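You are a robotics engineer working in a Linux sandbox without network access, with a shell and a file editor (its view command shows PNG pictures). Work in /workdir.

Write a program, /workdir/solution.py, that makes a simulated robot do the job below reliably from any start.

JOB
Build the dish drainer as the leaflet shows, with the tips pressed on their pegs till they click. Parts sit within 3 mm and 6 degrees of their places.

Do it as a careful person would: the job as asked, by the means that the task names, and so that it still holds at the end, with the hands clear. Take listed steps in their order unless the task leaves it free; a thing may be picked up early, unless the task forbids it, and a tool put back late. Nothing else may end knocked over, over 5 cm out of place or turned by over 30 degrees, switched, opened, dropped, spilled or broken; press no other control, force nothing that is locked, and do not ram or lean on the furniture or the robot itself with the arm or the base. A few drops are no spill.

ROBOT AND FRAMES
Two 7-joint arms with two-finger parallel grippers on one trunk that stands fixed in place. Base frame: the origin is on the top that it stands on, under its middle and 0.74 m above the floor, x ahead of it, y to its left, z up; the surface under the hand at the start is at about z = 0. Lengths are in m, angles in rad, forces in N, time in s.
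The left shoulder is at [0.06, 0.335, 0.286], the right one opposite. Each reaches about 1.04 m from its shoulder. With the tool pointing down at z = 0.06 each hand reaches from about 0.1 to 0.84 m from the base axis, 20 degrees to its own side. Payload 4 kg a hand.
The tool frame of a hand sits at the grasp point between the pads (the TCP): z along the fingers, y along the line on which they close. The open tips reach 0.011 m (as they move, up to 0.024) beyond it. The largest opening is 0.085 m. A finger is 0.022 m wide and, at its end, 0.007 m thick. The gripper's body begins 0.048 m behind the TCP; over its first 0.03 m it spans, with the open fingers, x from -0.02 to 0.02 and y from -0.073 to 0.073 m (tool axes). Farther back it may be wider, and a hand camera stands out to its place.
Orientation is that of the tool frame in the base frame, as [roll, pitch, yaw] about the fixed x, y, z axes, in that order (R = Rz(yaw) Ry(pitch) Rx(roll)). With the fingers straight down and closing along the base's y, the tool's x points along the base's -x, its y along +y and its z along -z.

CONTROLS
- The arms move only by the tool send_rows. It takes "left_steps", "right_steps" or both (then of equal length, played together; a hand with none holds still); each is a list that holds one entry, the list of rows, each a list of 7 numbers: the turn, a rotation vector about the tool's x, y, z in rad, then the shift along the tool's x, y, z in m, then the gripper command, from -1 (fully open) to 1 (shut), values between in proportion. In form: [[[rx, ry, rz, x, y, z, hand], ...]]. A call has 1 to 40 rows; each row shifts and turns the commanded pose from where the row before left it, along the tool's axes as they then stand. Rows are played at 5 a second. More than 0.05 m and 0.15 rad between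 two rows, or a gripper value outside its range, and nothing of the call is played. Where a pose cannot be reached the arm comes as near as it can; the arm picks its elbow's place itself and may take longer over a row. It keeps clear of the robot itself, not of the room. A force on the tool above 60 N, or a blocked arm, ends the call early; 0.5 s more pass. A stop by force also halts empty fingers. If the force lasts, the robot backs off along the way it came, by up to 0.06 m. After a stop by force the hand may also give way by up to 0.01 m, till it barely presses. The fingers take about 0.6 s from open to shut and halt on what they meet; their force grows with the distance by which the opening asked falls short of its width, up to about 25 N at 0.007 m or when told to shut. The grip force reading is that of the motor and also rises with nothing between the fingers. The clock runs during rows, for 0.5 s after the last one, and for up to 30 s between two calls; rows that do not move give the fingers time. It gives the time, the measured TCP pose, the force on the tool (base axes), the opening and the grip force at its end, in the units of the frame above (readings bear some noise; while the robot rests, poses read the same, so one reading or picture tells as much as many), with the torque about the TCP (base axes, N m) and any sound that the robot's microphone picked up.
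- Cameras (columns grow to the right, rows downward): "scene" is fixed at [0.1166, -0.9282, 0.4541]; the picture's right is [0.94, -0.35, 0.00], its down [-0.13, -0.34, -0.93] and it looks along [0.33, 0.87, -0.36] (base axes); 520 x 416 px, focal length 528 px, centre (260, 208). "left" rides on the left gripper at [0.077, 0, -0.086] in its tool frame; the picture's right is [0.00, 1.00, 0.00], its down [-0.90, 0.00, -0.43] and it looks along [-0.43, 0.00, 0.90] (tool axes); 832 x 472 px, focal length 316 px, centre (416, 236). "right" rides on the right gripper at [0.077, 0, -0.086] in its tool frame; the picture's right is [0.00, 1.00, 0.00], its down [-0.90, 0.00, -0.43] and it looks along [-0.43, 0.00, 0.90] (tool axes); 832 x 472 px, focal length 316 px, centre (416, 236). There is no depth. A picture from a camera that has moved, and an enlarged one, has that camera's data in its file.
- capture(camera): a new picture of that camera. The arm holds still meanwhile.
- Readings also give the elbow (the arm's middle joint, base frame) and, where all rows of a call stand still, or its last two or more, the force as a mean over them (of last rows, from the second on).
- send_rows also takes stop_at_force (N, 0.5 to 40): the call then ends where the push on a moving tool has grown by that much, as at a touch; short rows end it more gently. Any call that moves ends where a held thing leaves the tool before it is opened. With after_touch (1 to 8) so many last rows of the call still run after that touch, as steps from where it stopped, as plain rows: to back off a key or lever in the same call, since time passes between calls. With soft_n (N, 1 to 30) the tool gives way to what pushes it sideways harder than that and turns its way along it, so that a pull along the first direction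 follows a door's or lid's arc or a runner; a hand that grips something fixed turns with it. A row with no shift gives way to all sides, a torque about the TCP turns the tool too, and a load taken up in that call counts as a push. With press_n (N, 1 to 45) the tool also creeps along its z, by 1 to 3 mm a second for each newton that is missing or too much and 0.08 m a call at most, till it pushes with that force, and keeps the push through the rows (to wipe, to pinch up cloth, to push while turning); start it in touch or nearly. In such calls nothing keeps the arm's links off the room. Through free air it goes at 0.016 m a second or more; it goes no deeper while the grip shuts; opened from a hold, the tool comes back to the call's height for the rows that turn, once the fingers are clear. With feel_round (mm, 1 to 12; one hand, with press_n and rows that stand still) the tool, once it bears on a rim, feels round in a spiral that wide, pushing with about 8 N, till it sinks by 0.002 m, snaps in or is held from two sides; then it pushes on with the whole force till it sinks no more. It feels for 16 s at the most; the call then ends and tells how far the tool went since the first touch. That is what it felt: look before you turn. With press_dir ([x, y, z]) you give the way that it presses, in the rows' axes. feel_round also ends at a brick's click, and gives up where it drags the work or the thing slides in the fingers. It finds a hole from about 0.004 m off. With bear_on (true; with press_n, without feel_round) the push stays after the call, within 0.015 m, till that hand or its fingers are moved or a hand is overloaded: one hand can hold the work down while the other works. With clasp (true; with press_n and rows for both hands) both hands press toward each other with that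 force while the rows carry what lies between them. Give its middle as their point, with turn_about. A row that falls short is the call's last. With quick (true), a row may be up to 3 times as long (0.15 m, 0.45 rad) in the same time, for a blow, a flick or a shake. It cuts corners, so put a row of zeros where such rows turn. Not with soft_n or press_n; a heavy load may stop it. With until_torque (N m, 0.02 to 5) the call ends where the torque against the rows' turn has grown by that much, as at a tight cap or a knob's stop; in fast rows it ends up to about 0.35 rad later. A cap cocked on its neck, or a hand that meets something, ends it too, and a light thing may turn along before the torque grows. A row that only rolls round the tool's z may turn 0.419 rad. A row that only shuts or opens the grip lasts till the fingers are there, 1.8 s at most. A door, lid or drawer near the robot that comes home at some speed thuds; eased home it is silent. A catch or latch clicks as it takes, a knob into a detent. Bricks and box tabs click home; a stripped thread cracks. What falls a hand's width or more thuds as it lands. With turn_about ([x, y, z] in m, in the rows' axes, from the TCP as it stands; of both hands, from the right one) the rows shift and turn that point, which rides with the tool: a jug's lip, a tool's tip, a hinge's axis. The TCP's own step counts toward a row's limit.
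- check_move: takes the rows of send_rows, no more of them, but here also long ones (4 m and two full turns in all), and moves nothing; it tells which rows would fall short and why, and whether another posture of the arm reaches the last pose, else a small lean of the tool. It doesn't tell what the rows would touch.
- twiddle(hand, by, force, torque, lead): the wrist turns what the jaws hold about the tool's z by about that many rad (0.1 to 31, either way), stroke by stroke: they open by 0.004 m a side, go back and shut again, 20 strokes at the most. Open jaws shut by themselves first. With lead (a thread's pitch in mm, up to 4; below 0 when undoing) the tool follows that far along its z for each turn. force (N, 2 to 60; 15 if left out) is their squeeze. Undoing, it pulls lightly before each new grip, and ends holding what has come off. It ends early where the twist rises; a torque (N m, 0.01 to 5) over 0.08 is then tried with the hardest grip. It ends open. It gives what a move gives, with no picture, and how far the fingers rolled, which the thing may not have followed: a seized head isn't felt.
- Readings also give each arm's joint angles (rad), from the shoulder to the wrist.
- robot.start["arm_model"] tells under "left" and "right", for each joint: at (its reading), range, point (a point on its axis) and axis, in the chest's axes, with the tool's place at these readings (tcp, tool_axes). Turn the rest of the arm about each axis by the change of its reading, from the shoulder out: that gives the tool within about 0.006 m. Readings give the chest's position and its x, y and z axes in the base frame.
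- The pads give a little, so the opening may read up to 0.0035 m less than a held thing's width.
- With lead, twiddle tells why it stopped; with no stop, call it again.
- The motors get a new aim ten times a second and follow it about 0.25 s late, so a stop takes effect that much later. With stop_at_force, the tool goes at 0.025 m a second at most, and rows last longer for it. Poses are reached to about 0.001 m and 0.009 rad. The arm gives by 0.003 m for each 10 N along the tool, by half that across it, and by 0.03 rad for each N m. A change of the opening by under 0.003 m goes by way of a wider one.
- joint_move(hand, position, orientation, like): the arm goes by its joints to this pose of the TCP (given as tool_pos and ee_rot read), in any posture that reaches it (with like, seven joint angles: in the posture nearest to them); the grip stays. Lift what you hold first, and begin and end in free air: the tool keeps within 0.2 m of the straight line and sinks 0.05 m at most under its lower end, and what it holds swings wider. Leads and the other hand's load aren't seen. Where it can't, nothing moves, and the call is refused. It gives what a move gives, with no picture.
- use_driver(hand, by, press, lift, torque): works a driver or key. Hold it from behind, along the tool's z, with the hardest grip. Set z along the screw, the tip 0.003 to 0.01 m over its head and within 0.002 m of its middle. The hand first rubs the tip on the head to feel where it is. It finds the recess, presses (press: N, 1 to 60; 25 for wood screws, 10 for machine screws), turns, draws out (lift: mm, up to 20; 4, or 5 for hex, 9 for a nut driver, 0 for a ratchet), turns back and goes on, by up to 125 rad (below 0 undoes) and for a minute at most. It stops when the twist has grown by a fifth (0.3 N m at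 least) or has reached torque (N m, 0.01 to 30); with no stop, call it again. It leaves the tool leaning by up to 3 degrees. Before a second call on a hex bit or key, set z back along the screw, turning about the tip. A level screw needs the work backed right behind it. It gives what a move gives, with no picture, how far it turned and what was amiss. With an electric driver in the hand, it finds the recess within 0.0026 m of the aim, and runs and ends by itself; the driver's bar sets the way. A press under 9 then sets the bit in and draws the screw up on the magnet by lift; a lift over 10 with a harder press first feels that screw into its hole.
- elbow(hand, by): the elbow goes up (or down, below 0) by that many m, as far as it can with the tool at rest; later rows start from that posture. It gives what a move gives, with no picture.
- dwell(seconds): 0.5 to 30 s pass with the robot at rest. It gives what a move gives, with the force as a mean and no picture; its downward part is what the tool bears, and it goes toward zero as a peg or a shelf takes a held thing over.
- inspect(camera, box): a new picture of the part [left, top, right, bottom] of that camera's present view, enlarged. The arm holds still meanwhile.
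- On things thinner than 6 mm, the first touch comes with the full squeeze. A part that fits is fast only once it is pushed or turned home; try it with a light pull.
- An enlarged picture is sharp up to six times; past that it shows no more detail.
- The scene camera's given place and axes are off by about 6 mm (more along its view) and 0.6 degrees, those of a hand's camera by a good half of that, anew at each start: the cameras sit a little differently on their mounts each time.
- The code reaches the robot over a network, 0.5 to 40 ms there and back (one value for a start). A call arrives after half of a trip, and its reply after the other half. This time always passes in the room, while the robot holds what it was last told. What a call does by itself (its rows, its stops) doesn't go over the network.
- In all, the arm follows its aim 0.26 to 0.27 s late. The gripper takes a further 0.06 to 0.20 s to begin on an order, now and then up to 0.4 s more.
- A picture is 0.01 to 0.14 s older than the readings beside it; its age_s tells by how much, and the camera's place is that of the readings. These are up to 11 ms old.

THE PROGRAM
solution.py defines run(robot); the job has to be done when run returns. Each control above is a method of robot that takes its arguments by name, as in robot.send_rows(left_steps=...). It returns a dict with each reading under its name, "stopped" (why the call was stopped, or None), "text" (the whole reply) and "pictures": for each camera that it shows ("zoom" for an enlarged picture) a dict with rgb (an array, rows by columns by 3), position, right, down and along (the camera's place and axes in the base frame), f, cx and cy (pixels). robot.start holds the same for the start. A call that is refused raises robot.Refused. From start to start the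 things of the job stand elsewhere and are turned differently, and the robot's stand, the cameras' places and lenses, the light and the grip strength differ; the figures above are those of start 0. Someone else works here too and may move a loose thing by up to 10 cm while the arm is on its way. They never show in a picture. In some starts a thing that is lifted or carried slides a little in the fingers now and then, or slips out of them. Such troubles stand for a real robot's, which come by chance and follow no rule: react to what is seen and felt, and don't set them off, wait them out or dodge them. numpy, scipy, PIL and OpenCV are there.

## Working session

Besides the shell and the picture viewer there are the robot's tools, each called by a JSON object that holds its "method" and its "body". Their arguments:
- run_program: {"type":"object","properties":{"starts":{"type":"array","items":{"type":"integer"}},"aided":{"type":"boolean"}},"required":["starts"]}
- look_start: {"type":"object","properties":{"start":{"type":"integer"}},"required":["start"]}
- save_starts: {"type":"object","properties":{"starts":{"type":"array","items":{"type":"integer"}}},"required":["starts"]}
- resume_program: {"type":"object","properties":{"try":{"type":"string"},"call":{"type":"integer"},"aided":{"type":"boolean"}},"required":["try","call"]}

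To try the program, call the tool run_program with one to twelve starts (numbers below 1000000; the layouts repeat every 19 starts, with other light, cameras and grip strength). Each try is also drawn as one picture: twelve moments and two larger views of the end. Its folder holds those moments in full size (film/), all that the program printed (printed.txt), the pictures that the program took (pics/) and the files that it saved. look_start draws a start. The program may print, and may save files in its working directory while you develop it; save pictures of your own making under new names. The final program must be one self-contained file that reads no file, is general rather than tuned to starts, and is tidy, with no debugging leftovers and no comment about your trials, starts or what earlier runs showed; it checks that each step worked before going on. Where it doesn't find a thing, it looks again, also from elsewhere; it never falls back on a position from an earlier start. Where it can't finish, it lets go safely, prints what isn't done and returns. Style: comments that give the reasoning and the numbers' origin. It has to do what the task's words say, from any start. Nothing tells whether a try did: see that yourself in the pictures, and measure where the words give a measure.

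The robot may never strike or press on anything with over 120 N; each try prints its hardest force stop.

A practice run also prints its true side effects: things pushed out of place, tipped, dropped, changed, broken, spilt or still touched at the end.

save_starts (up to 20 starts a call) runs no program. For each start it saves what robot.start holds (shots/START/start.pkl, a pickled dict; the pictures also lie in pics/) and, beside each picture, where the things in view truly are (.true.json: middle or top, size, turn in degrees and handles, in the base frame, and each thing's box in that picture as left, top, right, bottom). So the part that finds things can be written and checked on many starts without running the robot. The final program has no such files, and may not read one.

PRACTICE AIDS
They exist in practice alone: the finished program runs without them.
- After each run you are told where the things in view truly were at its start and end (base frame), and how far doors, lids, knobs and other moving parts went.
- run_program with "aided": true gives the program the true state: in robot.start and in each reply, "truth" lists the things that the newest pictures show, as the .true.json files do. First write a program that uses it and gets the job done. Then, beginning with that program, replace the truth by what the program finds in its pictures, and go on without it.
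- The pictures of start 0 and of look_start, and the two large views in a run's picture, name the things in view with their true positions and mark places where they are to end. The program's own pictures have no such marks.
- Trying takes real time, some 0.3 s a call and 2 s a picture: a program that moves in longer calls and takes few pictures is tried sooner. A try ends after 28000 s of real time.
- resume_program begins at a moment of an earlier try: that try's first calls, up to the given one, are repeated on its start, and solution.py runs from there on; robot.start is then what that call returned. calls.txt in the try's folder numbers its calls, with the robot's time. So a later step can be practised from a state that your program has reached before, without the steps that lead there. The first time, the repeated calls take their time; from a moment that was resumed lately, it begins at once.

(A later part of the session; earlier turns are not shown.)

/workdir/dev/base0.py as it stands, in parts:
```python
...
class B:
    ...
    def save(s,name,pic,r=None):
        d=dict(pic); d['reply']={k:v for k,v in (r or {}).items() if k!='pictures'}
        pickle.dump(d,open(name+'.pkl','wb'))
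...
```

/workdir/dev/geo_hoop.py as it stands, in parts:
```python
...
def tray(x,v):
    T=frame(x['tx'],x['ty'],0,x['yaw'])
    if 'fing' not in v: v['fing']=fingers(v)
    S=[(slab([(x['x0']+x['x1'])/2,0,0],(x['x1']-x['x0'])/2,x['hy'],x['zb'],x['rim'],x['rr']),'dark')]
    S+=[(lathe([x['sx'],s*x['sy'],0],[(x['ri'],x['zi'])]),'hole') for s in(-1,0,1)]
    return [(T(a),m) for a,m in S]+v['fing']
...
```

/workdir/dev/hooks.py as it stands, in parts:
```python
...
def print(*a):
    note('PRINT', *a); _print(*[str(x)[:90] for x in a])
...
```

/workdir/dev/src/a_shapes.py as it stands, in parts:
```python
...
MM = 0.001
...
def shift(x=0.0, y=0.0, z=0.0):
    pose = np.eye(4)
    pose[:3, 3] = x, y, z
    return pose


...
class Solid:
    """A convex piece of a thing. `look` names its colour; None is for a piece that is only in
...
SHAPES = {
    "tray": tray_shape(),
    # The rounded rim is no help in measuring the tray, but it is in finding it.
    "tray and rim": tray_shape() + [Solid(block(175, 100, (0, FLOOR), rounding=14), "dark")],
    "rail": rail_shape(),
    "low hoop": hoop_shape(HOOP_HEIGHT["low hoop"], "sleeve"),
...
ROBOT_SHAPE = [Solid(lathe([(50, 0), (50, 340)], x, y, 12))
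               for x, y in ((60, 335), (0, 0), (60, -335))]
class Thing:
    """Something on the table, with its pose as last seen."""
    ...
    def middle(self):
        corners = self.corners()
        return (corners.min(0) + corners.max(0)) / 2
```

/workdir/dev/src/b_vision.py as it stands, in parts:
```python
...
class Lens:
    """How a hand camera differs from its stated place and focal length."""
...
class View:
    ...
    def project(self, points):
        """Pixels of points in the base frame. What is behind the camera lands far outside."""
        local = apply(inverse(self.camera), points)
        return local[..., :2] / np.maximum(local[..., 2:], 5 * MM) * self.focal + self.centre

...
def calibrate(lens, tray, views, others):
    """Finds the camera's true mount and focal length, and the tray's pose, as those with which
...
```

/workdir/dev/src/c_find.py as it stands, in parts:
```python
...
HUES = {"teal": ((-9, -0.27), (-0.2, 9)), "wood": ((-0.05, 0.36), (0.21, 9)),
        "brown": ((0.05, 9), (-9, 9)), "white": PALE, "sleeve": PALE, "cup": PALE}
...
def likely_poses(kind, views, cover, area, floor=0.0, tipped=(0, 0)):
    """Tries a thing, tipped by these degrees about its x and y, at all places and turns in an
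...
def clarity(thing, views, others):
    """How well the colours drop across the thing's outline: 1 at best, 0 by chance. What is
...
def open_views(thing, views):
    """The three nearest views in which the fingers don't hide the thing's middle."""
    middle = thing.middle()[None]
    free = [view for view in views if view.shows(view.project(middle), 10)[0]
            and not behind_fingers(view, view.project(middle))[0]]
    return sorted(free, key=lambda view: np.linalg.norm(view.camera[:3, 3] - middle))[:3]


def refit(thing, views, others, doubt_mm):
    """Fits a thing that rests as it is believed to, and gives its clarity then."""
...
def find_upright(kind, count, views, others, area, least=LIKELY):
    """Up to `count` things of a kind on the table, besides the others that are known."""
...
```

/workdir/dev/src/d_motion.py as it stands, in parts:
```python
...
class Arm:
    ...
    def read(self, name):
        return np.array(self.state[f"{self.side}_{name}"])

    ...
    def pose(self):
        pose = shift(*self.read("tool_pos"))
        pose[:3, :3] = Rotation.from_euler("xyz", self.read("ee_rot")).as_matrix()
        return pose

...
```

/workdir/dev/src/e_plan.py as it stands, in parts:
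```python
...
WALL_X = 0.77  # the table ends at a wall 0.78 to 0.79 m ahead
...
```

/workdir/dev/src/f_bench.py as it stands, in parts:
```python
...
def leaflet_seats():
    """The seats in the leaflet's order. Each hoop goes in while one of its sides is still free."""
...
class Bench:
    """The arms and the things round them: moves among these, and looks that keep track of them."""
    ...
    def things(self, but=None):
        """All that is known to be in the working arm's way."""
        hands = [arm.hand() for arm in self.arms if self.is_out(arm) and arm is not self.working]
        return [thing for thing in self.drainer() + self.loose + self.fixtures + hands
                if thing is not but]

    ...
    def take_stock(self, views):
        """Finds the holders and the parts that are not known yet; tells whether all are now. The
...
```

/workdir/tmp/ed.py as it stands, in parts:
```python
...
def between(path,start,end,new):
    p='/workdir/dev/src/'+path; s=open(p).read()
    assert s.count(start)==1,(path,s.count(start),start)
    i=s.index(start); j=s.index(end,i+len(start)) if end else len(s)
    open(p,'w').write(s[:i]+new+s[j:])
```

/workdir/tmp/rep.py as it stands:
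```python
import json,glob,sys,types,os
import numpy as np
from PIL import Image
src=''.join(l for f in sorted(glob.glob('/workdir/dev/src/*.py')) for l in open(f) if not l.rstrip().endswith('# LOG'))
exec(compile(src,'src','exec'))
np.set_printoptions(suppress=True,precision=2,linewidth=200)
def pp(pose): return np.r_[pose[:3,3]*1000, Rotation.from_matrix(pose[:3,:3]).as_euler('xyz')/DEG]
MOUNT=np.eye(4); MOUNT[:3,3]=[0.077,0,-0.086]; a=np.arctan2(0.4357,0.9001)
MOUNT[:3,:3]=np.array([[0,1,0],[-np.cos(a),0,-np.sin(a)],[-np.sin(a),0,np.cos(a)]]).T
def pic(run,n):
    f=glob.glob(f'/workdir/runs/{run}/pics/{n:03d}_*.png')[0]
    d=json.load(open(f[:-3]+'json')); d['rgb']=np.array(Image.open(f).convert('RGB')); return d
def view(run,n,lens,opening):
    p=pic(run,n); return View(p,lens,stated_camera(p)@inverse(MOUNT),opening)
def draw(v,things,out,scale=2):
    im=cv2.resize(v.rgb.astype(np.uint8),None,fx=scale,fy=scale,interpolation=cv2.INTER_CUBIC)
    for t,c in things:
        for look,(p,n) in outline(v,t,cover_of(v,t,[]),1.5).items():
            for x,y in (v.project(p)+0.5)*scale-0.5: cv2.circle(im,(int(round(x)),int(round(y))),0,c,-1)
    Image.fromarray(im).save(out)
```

```bash
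cd /workdir/tmp; cp src_v8/a_shapes.py /tmp/a_old.py; python - <<'EOF'
from ed import *
between('a_shapes.py','# Seen edge-on, a divider','ROUND_KINDS','''# Seen edge-on, a divider's end is easily mixed up with the cup's rim unless only colour counts.
SHAPES["divider edge-on"] = [Solid(SHAPES["divider"][0].points / MM, "teal alone")]
''')
EOF
cat > r7.py <<'EOF'
# stock-taking on the stored first surveys, old and new gate
import sys
exec(open('rep.py').read())
from multiprocessing import Pool
def truth(s):
    T={}
    for f in glob.glob(f'/workdir/shots/{s%19}/pics/*.true.json'):
        for t in json.load(open(f))['things']: T[(t['name'],tuple(t['centre']))]=t
    return list(T.values())
def one(d):
    run=os.path.basename(d); s=int(run.split('start')[1].split('_')[0])
    fs=sorted((int(os.path.basename(f).split('_')[0]),f) for f in glob.glob(d+'/pics/*.png'))
    fs=[x for x in fs if x[0]>0]
    lenses={'left':Lens(),'right':Lens()}
    views=[view(run,n,lenses[f.split('_')[-1][:-4]],0.085) for n,f in fs[:6]]
    b=Bench.__new__(Bench); b.arms=[]; b.seats=leaflet_seats(); b.area=(np.array([0.03,-0.75]),np.array([WALL_X,0.55])); b.tray=None; b.loose=[]; b.fixtures=[Thing("robot", np.eye(4), ROBOT_SHAPE)]
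    trays=find_upright("tray and rim",1,views,b.things(),b.area,0.28)
    if not trays: return f'{run} NO TRAY'
    tc=clarity(trays[0],open_views(trays[0],views),b.things())
    b.tray=Thing('tray',trays[0].pose); x,y,_=b.tray.pose[:3,3]
    b.area=(np.array([0.03,y-0.6]),np.array([WALL_X,y+0.52])); b.fixtures.append(Thing("neighbour", shift(x,y)))
    b.fixtures+=find_upright("leaflet",1,views,b.things(),b.area,0.2)
    z=[n for n,f in fs if 'zoom' in f][:8]
    for side,ns in (('right',z[:4]),('left',z[4:])):
        calibrate(lenses[side],b.tray,[view(run,n,lenses[side],0.085) for n in ns],b.things())
    out=f'{run} tray {tc:.2f}'
    for gate in (0.27,0.21):
        HUES['wood']=((-0.05,0.36),(gate,9)); b.loose=[]; keep=list(b.fixtures)
        ok=b.take_stock(views)
        T=truth(s); err=[]
        for t in b.loose:
            err.append(min(np.linalg.norm(t.middle()[:2]-q['centre'][:2]) for q in T))
        out+=f' | {ok} worst {max(err)*1000:.0f} rails '+' '.join(f'{clarity(t,open_views(t,views),b.things()):.2f}' for t in b.loose if t.kind=='rail')
        b.fixtures=keep
    return out
if __name__=='__main__':
    ds=sorted(sum((glob.glob(f'/workdir/runs/{r}_start*') for r in ('022','023','024','028')),[]))
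    with Pool(int(sys.argv[1])) as p:
        for o in p.imap(one,ds): print(o,flush=True)
EOF
nproc; time OMP_NUM_THREADS=1 timeout 560 python r7.py $(nproc)
```

```text
2
022_start141 tray 0.40 | True worst 188 rails 0.91 0.88 | True worst 188 rails 0.97 0.97
022_start142 tray 0.67 | True worst 2 rails 0.94 0.76 | True worst 2 rails 0.97 0.94
022_start143 tray 0.48 | True worst 2 rails 0.77 0.68 | True worst 2 rails 0.90 0.85
022_start144 tray 0.60 | True worst 1 rails 0.80 0.68 | True worst 1 rails 0.95 0.81
022_start145 tray 0.66 | True worst 2 rails 0.87 0.84 | True worst 2 rails 0.97 0.96
022_start146 tray 0.74 | True worst 1 rails 0.88 0.73 | True worst 1 rails 0.96 0.92
022_start147 tray 0.73 | True worst 1 rails 0.88 0.84 | True worst 1 rails 0.96 0.96
022_start148 tray 0.38 | True worst 2 rails 0.86 0.73 | True worst 2 rails 0.94 0.92
022_start149 tray 0.82 | True worst 130 rails 0.94 0.94 | True worst 130 rails 0.96 0.96
022_start150 tray 0.91 | True worst 2 rails 0.86 0.73 | True worst 2 rails 0.92 0.85
022_start151 tray 0.45 | True worst 1 rails 0.90 0.87 | True worst 2 rails 0.95 0.95
022_start152 tray 0.67 | True worst 2 rails 0.75 0.61 | True worst 2 rails 0.78 0.78
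023_start153 tray 0.48 | True worst 2 rails 0.87 0.78 | True worst 2 rails 0.94 0.92
023_start154 tray 0.59 | True worst 202 rails 0.82 0.80 | True worst 202 rails 0.93 0.92
023_start155 tray 0.88 | True worst 282 rails 0.93 0.78 | True worst 282 rails 0.97 0.90
023_start156 tray 0.32 | True worst 1 rails 0.87 0.77 | True worst 1 rails 0.97 0.95
023_start157 tray 0.68 | True worst 2 rails 0.81 0.80 | True worst 2 rails 0.93 0.91
023_start158 tray 0.71 | True worst 2 rails 0.81 0.63 | True worst 2 rails 0.90 0.87
023_start159 NO TRAY
023_start160 tray 0.34 | True worst 190 rails 0.91 0.91 | True worst 190 rails 0.96 0.94
023_start161 tray 0.84 | True worst 2 rails 0.77 0.49 | True worst 2 rails 0.93 0.83
023_start162 tray 0.56 | True worst 2 rails 0.92 0.79 | True worst 2 rails 0.96 0.93
023_start163 tray 0.69 | True worst 1 rails 0.95 0.89 | True worst 1 rails 0.96 0.96
023_start164 tray 0.45 | True worst 1 rails 0.93 0.93 | True worst 1 rails 0.98 0.96
024_start165 tray 0.73 | True worst 1 rails 0.92 0.86 | True worst 1 rails 0.96 0.96
024_start166 tray 0.55 | True worst 2 rails 0.86 0.79 | True worst 2 rails 0.96 0.95
024_start167 tray 0.69 | True worst 2 rails 0.94 0.80 | True worst 2 rails 0.97 0.95
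024_start168 tray 0.51 | True worst 130 rails 0.79 0.77 | True worst 130 rails 0.92 0.86
024_start169 tray 0.77 | True worst 3 rails 0.89 0.82 | True worst 3 rails 0.96 0.96
024_start170 tray 0.47 | True worst 2 rails 0.82 0.70 | True worst 2 rails 0.92 0.89
024_start172 tray 0.74 | True worst 2 rails 0.79 0.64 | True worst 2 rails 0.91 0.90
024_start173 tray 0.71 | False worst 202 rails 0.92 0.89 | False worst 202 rails 0.95 0.93
028_start174 tray 0.62 | True worst 284 rails 0.95 0.92 | True worst 284 rails 0.97 0.95
028_start175 tray 0.62 | True worst 2 rails 0.79 0.75 | True worst 2 rails 0.94 0.87
028_start176 tray 0.47 | True worst 2 rails 0.73 0.67 | True worst 2 rails 0.94 0.93
028_start177 tray 0.72 | True worst 2 rails 0.94 0.77 | True worst 2 rails 0.97 0.88
028_start178 tray 0.55 | True worst 2 rails 0.95 0.94 | True worst 2 rails 0.97 0.96
028_start179 tray 0.42 | True worst 188 rails 0.82 0.77 | True worst 188 rails 0.94 0.87
028_start180 tray 0.70 | True worst 2 rails 0.95 0.89 | True worst 2 rails 0.97 0.95
028_start181 NO TRAY
028_start182 tray 0.47 | True worst 2 rails 0.79 0.77 | True worst 2 rails 0.93 0.91
028_start183 tray 0.55 | True worst 2 rails 0.84 0.66 | True worst 2 rails 0.96 0.85
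028_start184 tray 0.55 | True worst 1 rails 0.82 0.74 | True worst 1 rails 0.94 0.85
028_start185 tray 0.41 | True worst 2 rails 0.73 0.72 | True worst 2 rails 0.95 0.81
real	7m38.179s
user	14m59.951s
sys	0m6.053s
```

```bash
cd /workdir/tmp; cat > r8.py <<'EOF'
exec(open('rep.py').read())
ims=[]
def truth(s):
    T={}
    for f in glob.glob(f'/workdir/shots/{s%19}/pics/*.true.json'):
        for t in json.load(open(f))['things']: T[(t['name'],tuple(t['centre']))]=t
    return list(T.values())
for run in ('023_start159','028_start181','023_start156','023_start160'):
    d='/workdir/runs/'+run
    fs=sorted((int(os.path.basename(f).split('_')[0]),f) for f in glob.glob(d+'/pics/*.png'))
    fs=[x for x in fs if x[0]>0]
    views=[view(run,n,Lens(),0.085) for n,f in fs[:6]]
    oth=[Thing("robot", np.eye(4), ROBOT_SHAPE)]
    print(run,[ (t['centre'],t['yaw']) for t in truth(int(run[-3:])) if 'base' in t['name']])
    best=None
    for pose in itertools.islice(likely_poses('tray and rim',views,oth,(np.array([0.03,-0.75]),np.array([WALL_X,0.55]))),5):
        t=Thing('tray and rim',pose); c=refit(t,views,oth,7); print('  ',pp(pose)[[0,1,5]],pp(t.pose)[[0,1,5]],round(c,2),[round(clarity(t,[v],oth),2) for v in open_views(t,views)])
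        if best is None or c>best[0]: best=c,t
    for v in open_views(best[1],views)[:2]:
        draw(v,[(best[1],(255,0,0))],'d.png',2); im=np.array(Image.open('d.png')); c=(v.project(best[1].middle())*2).astype(int)
        im=np.pad(im,((400,400),(400,400),(0,0))); ims.append(im[c[1]+100:c[1]+700,c[0]+180:c[0]+620])
Image.fromarray(np.vstack([np.hstack(ims[:4]),np.hstack(ims[4:])])).save('m1.png')
EOF
python r8.py
```

```text
023_start159 []
   [420.31  30.62 -90.  ] [419.4   31.5  -90.23] 0.28 [np.float64(0.13), np.float64(0.34), np.float64(0.47)]
   [473.05  30.62 -85.26] [476.26  29.67 -87.37] 0.14 [np.float64(0.26), np.float64(0.02), np.float64(0.3)]
   [420.31  30.62  94.74] [417.8   31.18  97.23] 0.09 [np.float64(0.11), np.float64(0.09), np.float64(0.08)]
   [ 473.05 -148.71    0.  ] [ 466.7  -147.96    2.72] 0.12 [np.float64(0.08), np.float64(0.04), np.float64(0.23)]
   [451.96  30.62 -75.79] [455.94  28.87 -77.35] 0.1 [np.float64(0.07), np.float64(0.08), np.float64(0.22)]
028_start181 []
   [420.31 -74.87 -90.  ] [414.63 -76.52 -89.21] 0.19 [np.float64(0.61), np.float64(0.2), np.float64(-0.18)]
   [ 420.31 -138.16  -90.  ] [ 416.99 -135.32  -90.55] 0.14 [np.float64(0.07), np.float64(0.18), np.float64(0.16)]
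   [420.31 -74.87  90.  ] [420.52 -76.07  90.02] 0.13 [np.float64(0.06), np.float64(-0.0), np.float64(0.63)]
   [409.76  41.17  90.  ] [414.89  42.43  90.03] 0.11 [np.float64(0.05), np.float64(0.2), np.float64(0.07)]
   [473.05 -74.87 -85.26] [472.84 -74.36 -86.43] 0.11 [np.float64(0.24), np.float64(0.08), np.float64(0.04)]
023_start156 []
   [420.31 -74.87 -90.  ] [413.69 -72.69 -89.91] 0.32 [np.float64(0.23), np.float64(0.91), np.float64(-0.17)]
   [420.31 -74.87  90.  ] [419.04 -76.53  88.67] 0.12 [np.float64(0.04), np.float64(0.04), np.float64(0.49)]
   [473.05 -74.87 -85.26] [472.76 -72.67 -87.46] 0.15 [np.float64(0.07), np.float64(0.25), np.float64(0.12)]
   [ 420.31 -190.91  -85.26] [ 419.45 -189.56  -87.57] 0.08 [np.float64(-0.06), np.float64(0.16), np.float64(0.17)]
   [451.96 -64.32 -75.79] [454.8  -66.99 -74.83] 0.06 [np.float64(0.06), np.float64(0.13), np.float64(0.01)]
023_start160 []
   [367.57 -22.13 -90.  ] [366.27 -23.81 -90.03] 0.34 [np.float64(-0.19), np.float64(0.91)]
   [399.21 -11.58 -75.79] [404.37 -10.15 -75.15] 0.12 [np.float64(0.1), np.float64(0.15)]
   [ 367.57 -106.52  -85.26] [ 372.65 -106.36  -86.71] 0.07 [np.float64(-0.02), np.float64(0.01), np.float64(0.2)]
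   [ 357.02 -285.85   90.  ] [ 365.1  -293.53   89.4 ] 0.23 [np.float64(0.2), np.float64(0.48), np.float64(-0.04)]
   [367.57 -22.13  85.26] [373.47 -19.83  85.07] 0.06 [np.float64(0.11), np.float64(0.01)]
```

View /workdir/tmp/m1.png

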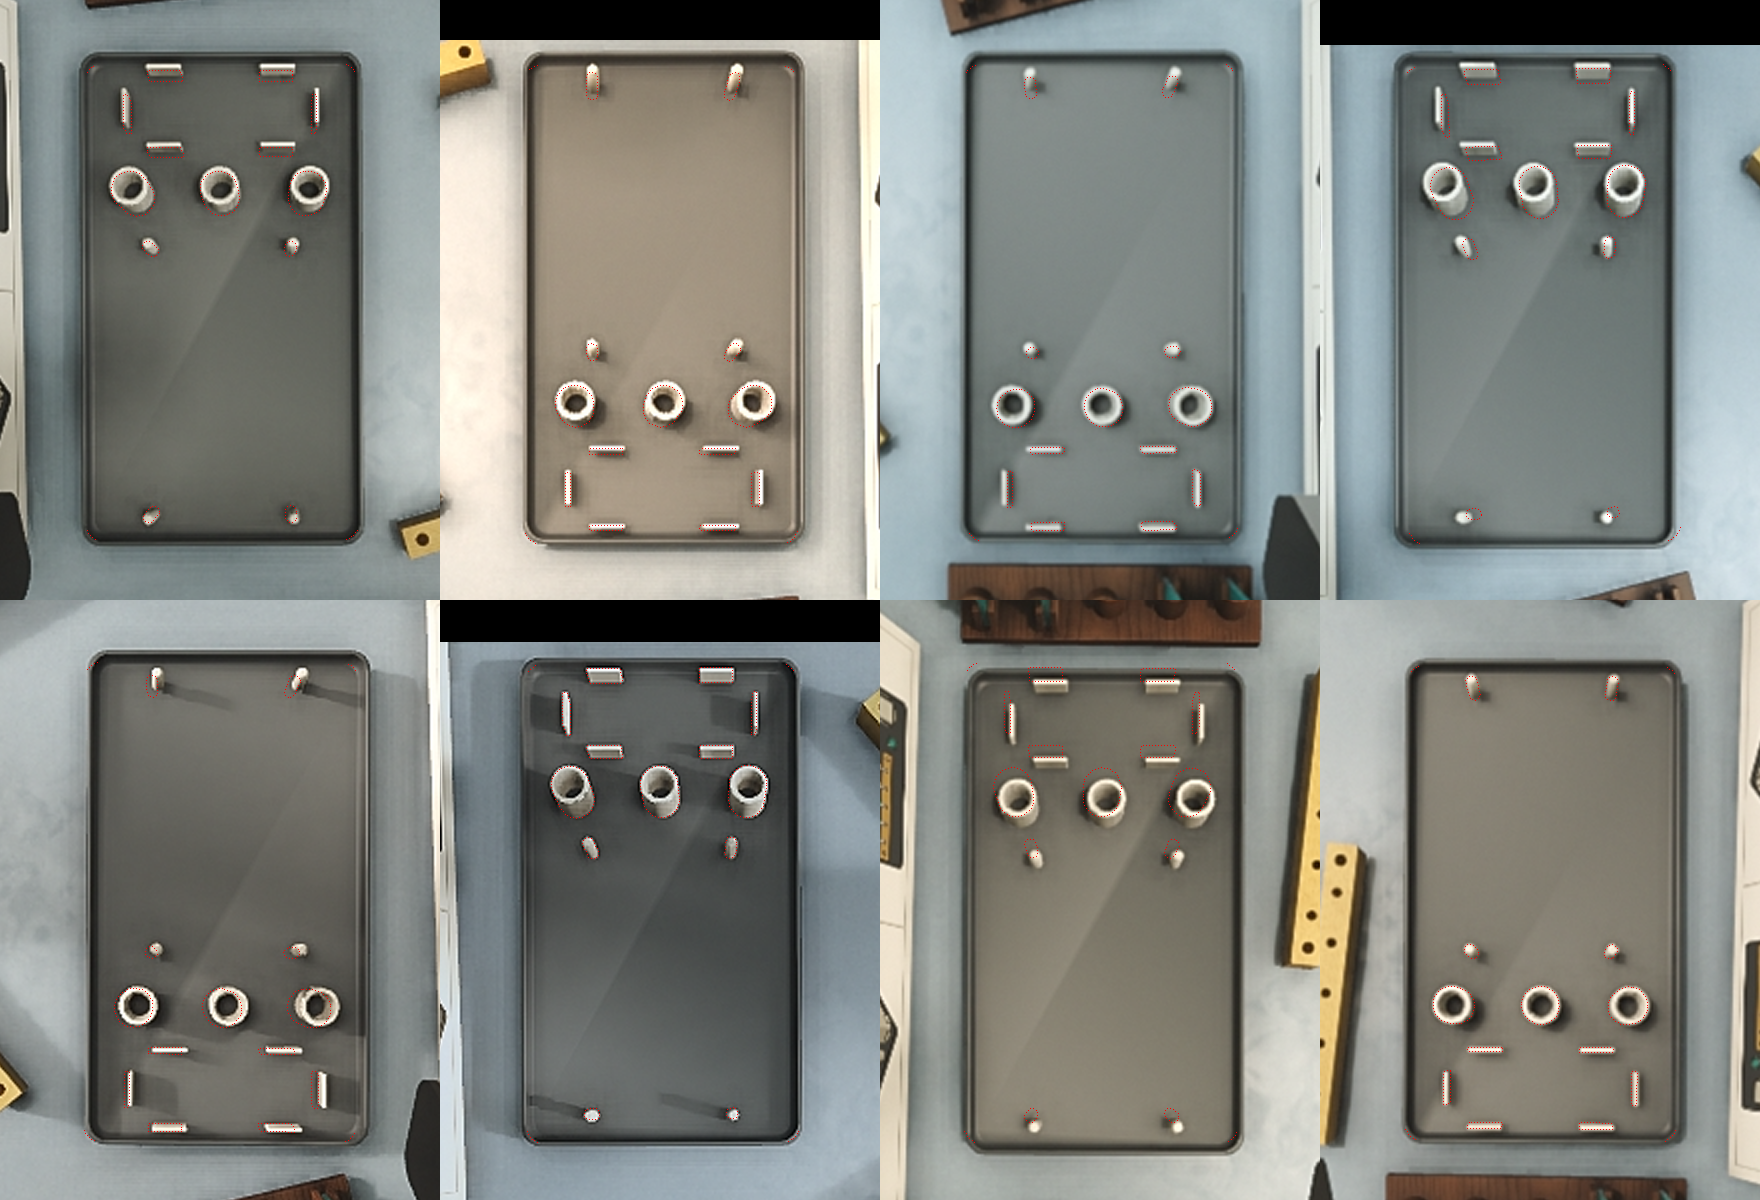

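```bash
cd /workdir; wc -l dev/src/*.py solution.py; cat dev/build.sh; cat tmp/r8.py; echo ------; cat tmp/r7.py
```

```text
   312 dev/src/a_shapes.py
   293 dev/src/b_vision.py
   414 dev/src/c_find.py
   245 dev/src/d_motion.py
   366 dev/src/e_plan.py
   368 dev/src/f_bench.py
   491 dev/src/g_job.py
  2451 solution.py
  4940 total
#!/bin/bash
cd /workdir/dev
if [ "$1" = final ]; then python - <<'P'
import glob
parts=[''.join(l for l in open(f) if not l.rstrip().endswith('# LOG')).strip('\n') for f in sorted(glob.glob('src/*.py'))]
open('../solution.py','w').write('\n\n\n'.join(parts)+'\n')
P
else cat src/*.py hooks.py $1 > ../solution.py; fi
python -m py_compile ../solution.py
exec(open('rep.py').read())
ims=[]
def truth(s):
    T={}
    for f in glob.glob(f'/workdir/shots/{s%19}/pics/*.true.json'):
        for t in json.load(open(f))['things']: T[(t['name'],tuple(t['centre']))]=t
    return list(T.values())
for run in ('023_start159','028_start181','023_start156','023_start160'):
    d='/workdir/runs/'+run
    fs=sorted((int(os.path.basename(f).split('_')[0]),f) for f in glob.glob(d+'/pics/*.png'))
    fs=[x for x in fs if x[0]>0]
    views=[view(run,n,Lens(),0.085) for n,f in fs[:6]]
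    oth=[Thing("robot", np.eye(4), ROBOT_SHAPE)]
    print(run,[ (t['centre'],t['yaw']) for t in truth(int(run[-3:])) if 'base' in t['name']])
    best=None
    for pose in itertools.islice(likely_poses('tray and rim',views,oth,(np.array([0.03,-0.75]),np.array([WALL_X,0.55]))),5):
        t=Thing('tray and rim',pose); c=refit(t,views,oth,7); print('  ',pp(pose)[[0,1,5]],pp(t.pose)[[0,1,5]],round(c,2),[round(clarity(t,[v],oth),2) for v in open_views(t,views)])
        if best is None or c>best[0]: best=c,t
    for v in open_views(best[1],views)[:2]:
        draw(v,[(best[1],(255,0,0))],'d.png',2); im=np.array(Image.open('d.png')); c=(v.project(best[1].middle())*2).astype(int)
        im=np.pad(im,((400,400),(400,400),(0,0))); ims.append(im[c[1]+100:c[1]+700,c[0]+180:c[0]+620])
Image.fromarray(np.vstack([np.hstack(ims[:4]),np.hstack(ims[4:])])).save('m1.png')
------
# stock-taking on the stored first surveys, old and new gate
import sys
exec(open('rep.py').read())
from multiprocessing import Pool
def truth(s):
    T={}
    for f in glob.glob(f'/workdir/shots/{s%19}/pics/*.true.json'):
        for t in json.load(open(f))['things']: T[(t['name'],tuple(t['centre']))]=t
    return list(T.values())
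def one(d):
    run=os.path.basename(d); s=int(run.split('start')[1].split('_')[0])
    fs=sorted((int(os.path.basename(f).split('_')[0]),f) for f in glob.glob(d+'/pics/*.png'))
    fs=[x for x in fs if x[0]>0]
    lenses={'left':Lens(),'right':Lens()}
    views=[view(run,n,lenses[f.split('_')[-1][:-4]],0.085) for n,f in fs[:6]]
    b=Bench.__new__(Bench); b.arms=[]; b.seats=leaflet_seats(); b.area=(np.array([0.03,-0.75]),np.array([WALL_X,0.55])); b.tray=None; b.loose=[]; b.fixtures=[Thing("robot", np.eye(4), ROBOT_SHAPE)]
    trays=find_upright("tray and rim",1,views,b.things(),b.area,0.28)
    if not trays: return f'{run} NO TRAY'
    tc=clarity(trays[0],open_views(trays[0],views),b.things())
    b.tray=Thing('tray',trays[0].pose); x,y,_=b.tray.pose[:3,3]
    b.area=(np.array([0.03,y-0.6]),np.array([WALL_X,y+0.52])); b.fixtures.append(Thing("neighbour", shift(x,y)))
    b.fixtures+=find_upright("leaflet",1,views,b.things(),b.area,0.2)
    z=[n for n,f in fs if 'zoom' in f][:8]
    for side,ns in (('right',z[:4]),('left',z[4:])):
        calibrate(lenses[side],b.tray,[view(run,n,lenses[side],0.085) for n in ns],b.things())
    out=f'{run} tray {tc:.2f}'
    for gate in (0.27,0.21):
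        HUES['wood']=((-0.05,0.36),(gate,9)); b.loose=[]; keep=list(b.fixtures)
        ok=b.take_stock(views)
        T=truth(s); err=[]
        for t in b.loose:
            err.append(min(np.linalg.norm(t.middle()[:2]-q['centre'][:2]) for q in T))
        out+=f' | {ok} worst {max(err)*1000:.0f} rails '+' '.join(f'{clarity(t,open_views(t,views),b.things()):.2f}' for t in b.loose if t.kind=='rail')
        b.fixtures=keep
    return out
if __name__=='__main__':
    ds=sorted(sum((glob.glob(f'/workdir/runs/{r}_start*') for r in ('022','023','024','028')),[]))
    with Pool(int(sys.argv[1])) as p:
        for o in p.imap(one,ds): print(o,flush=True)
```

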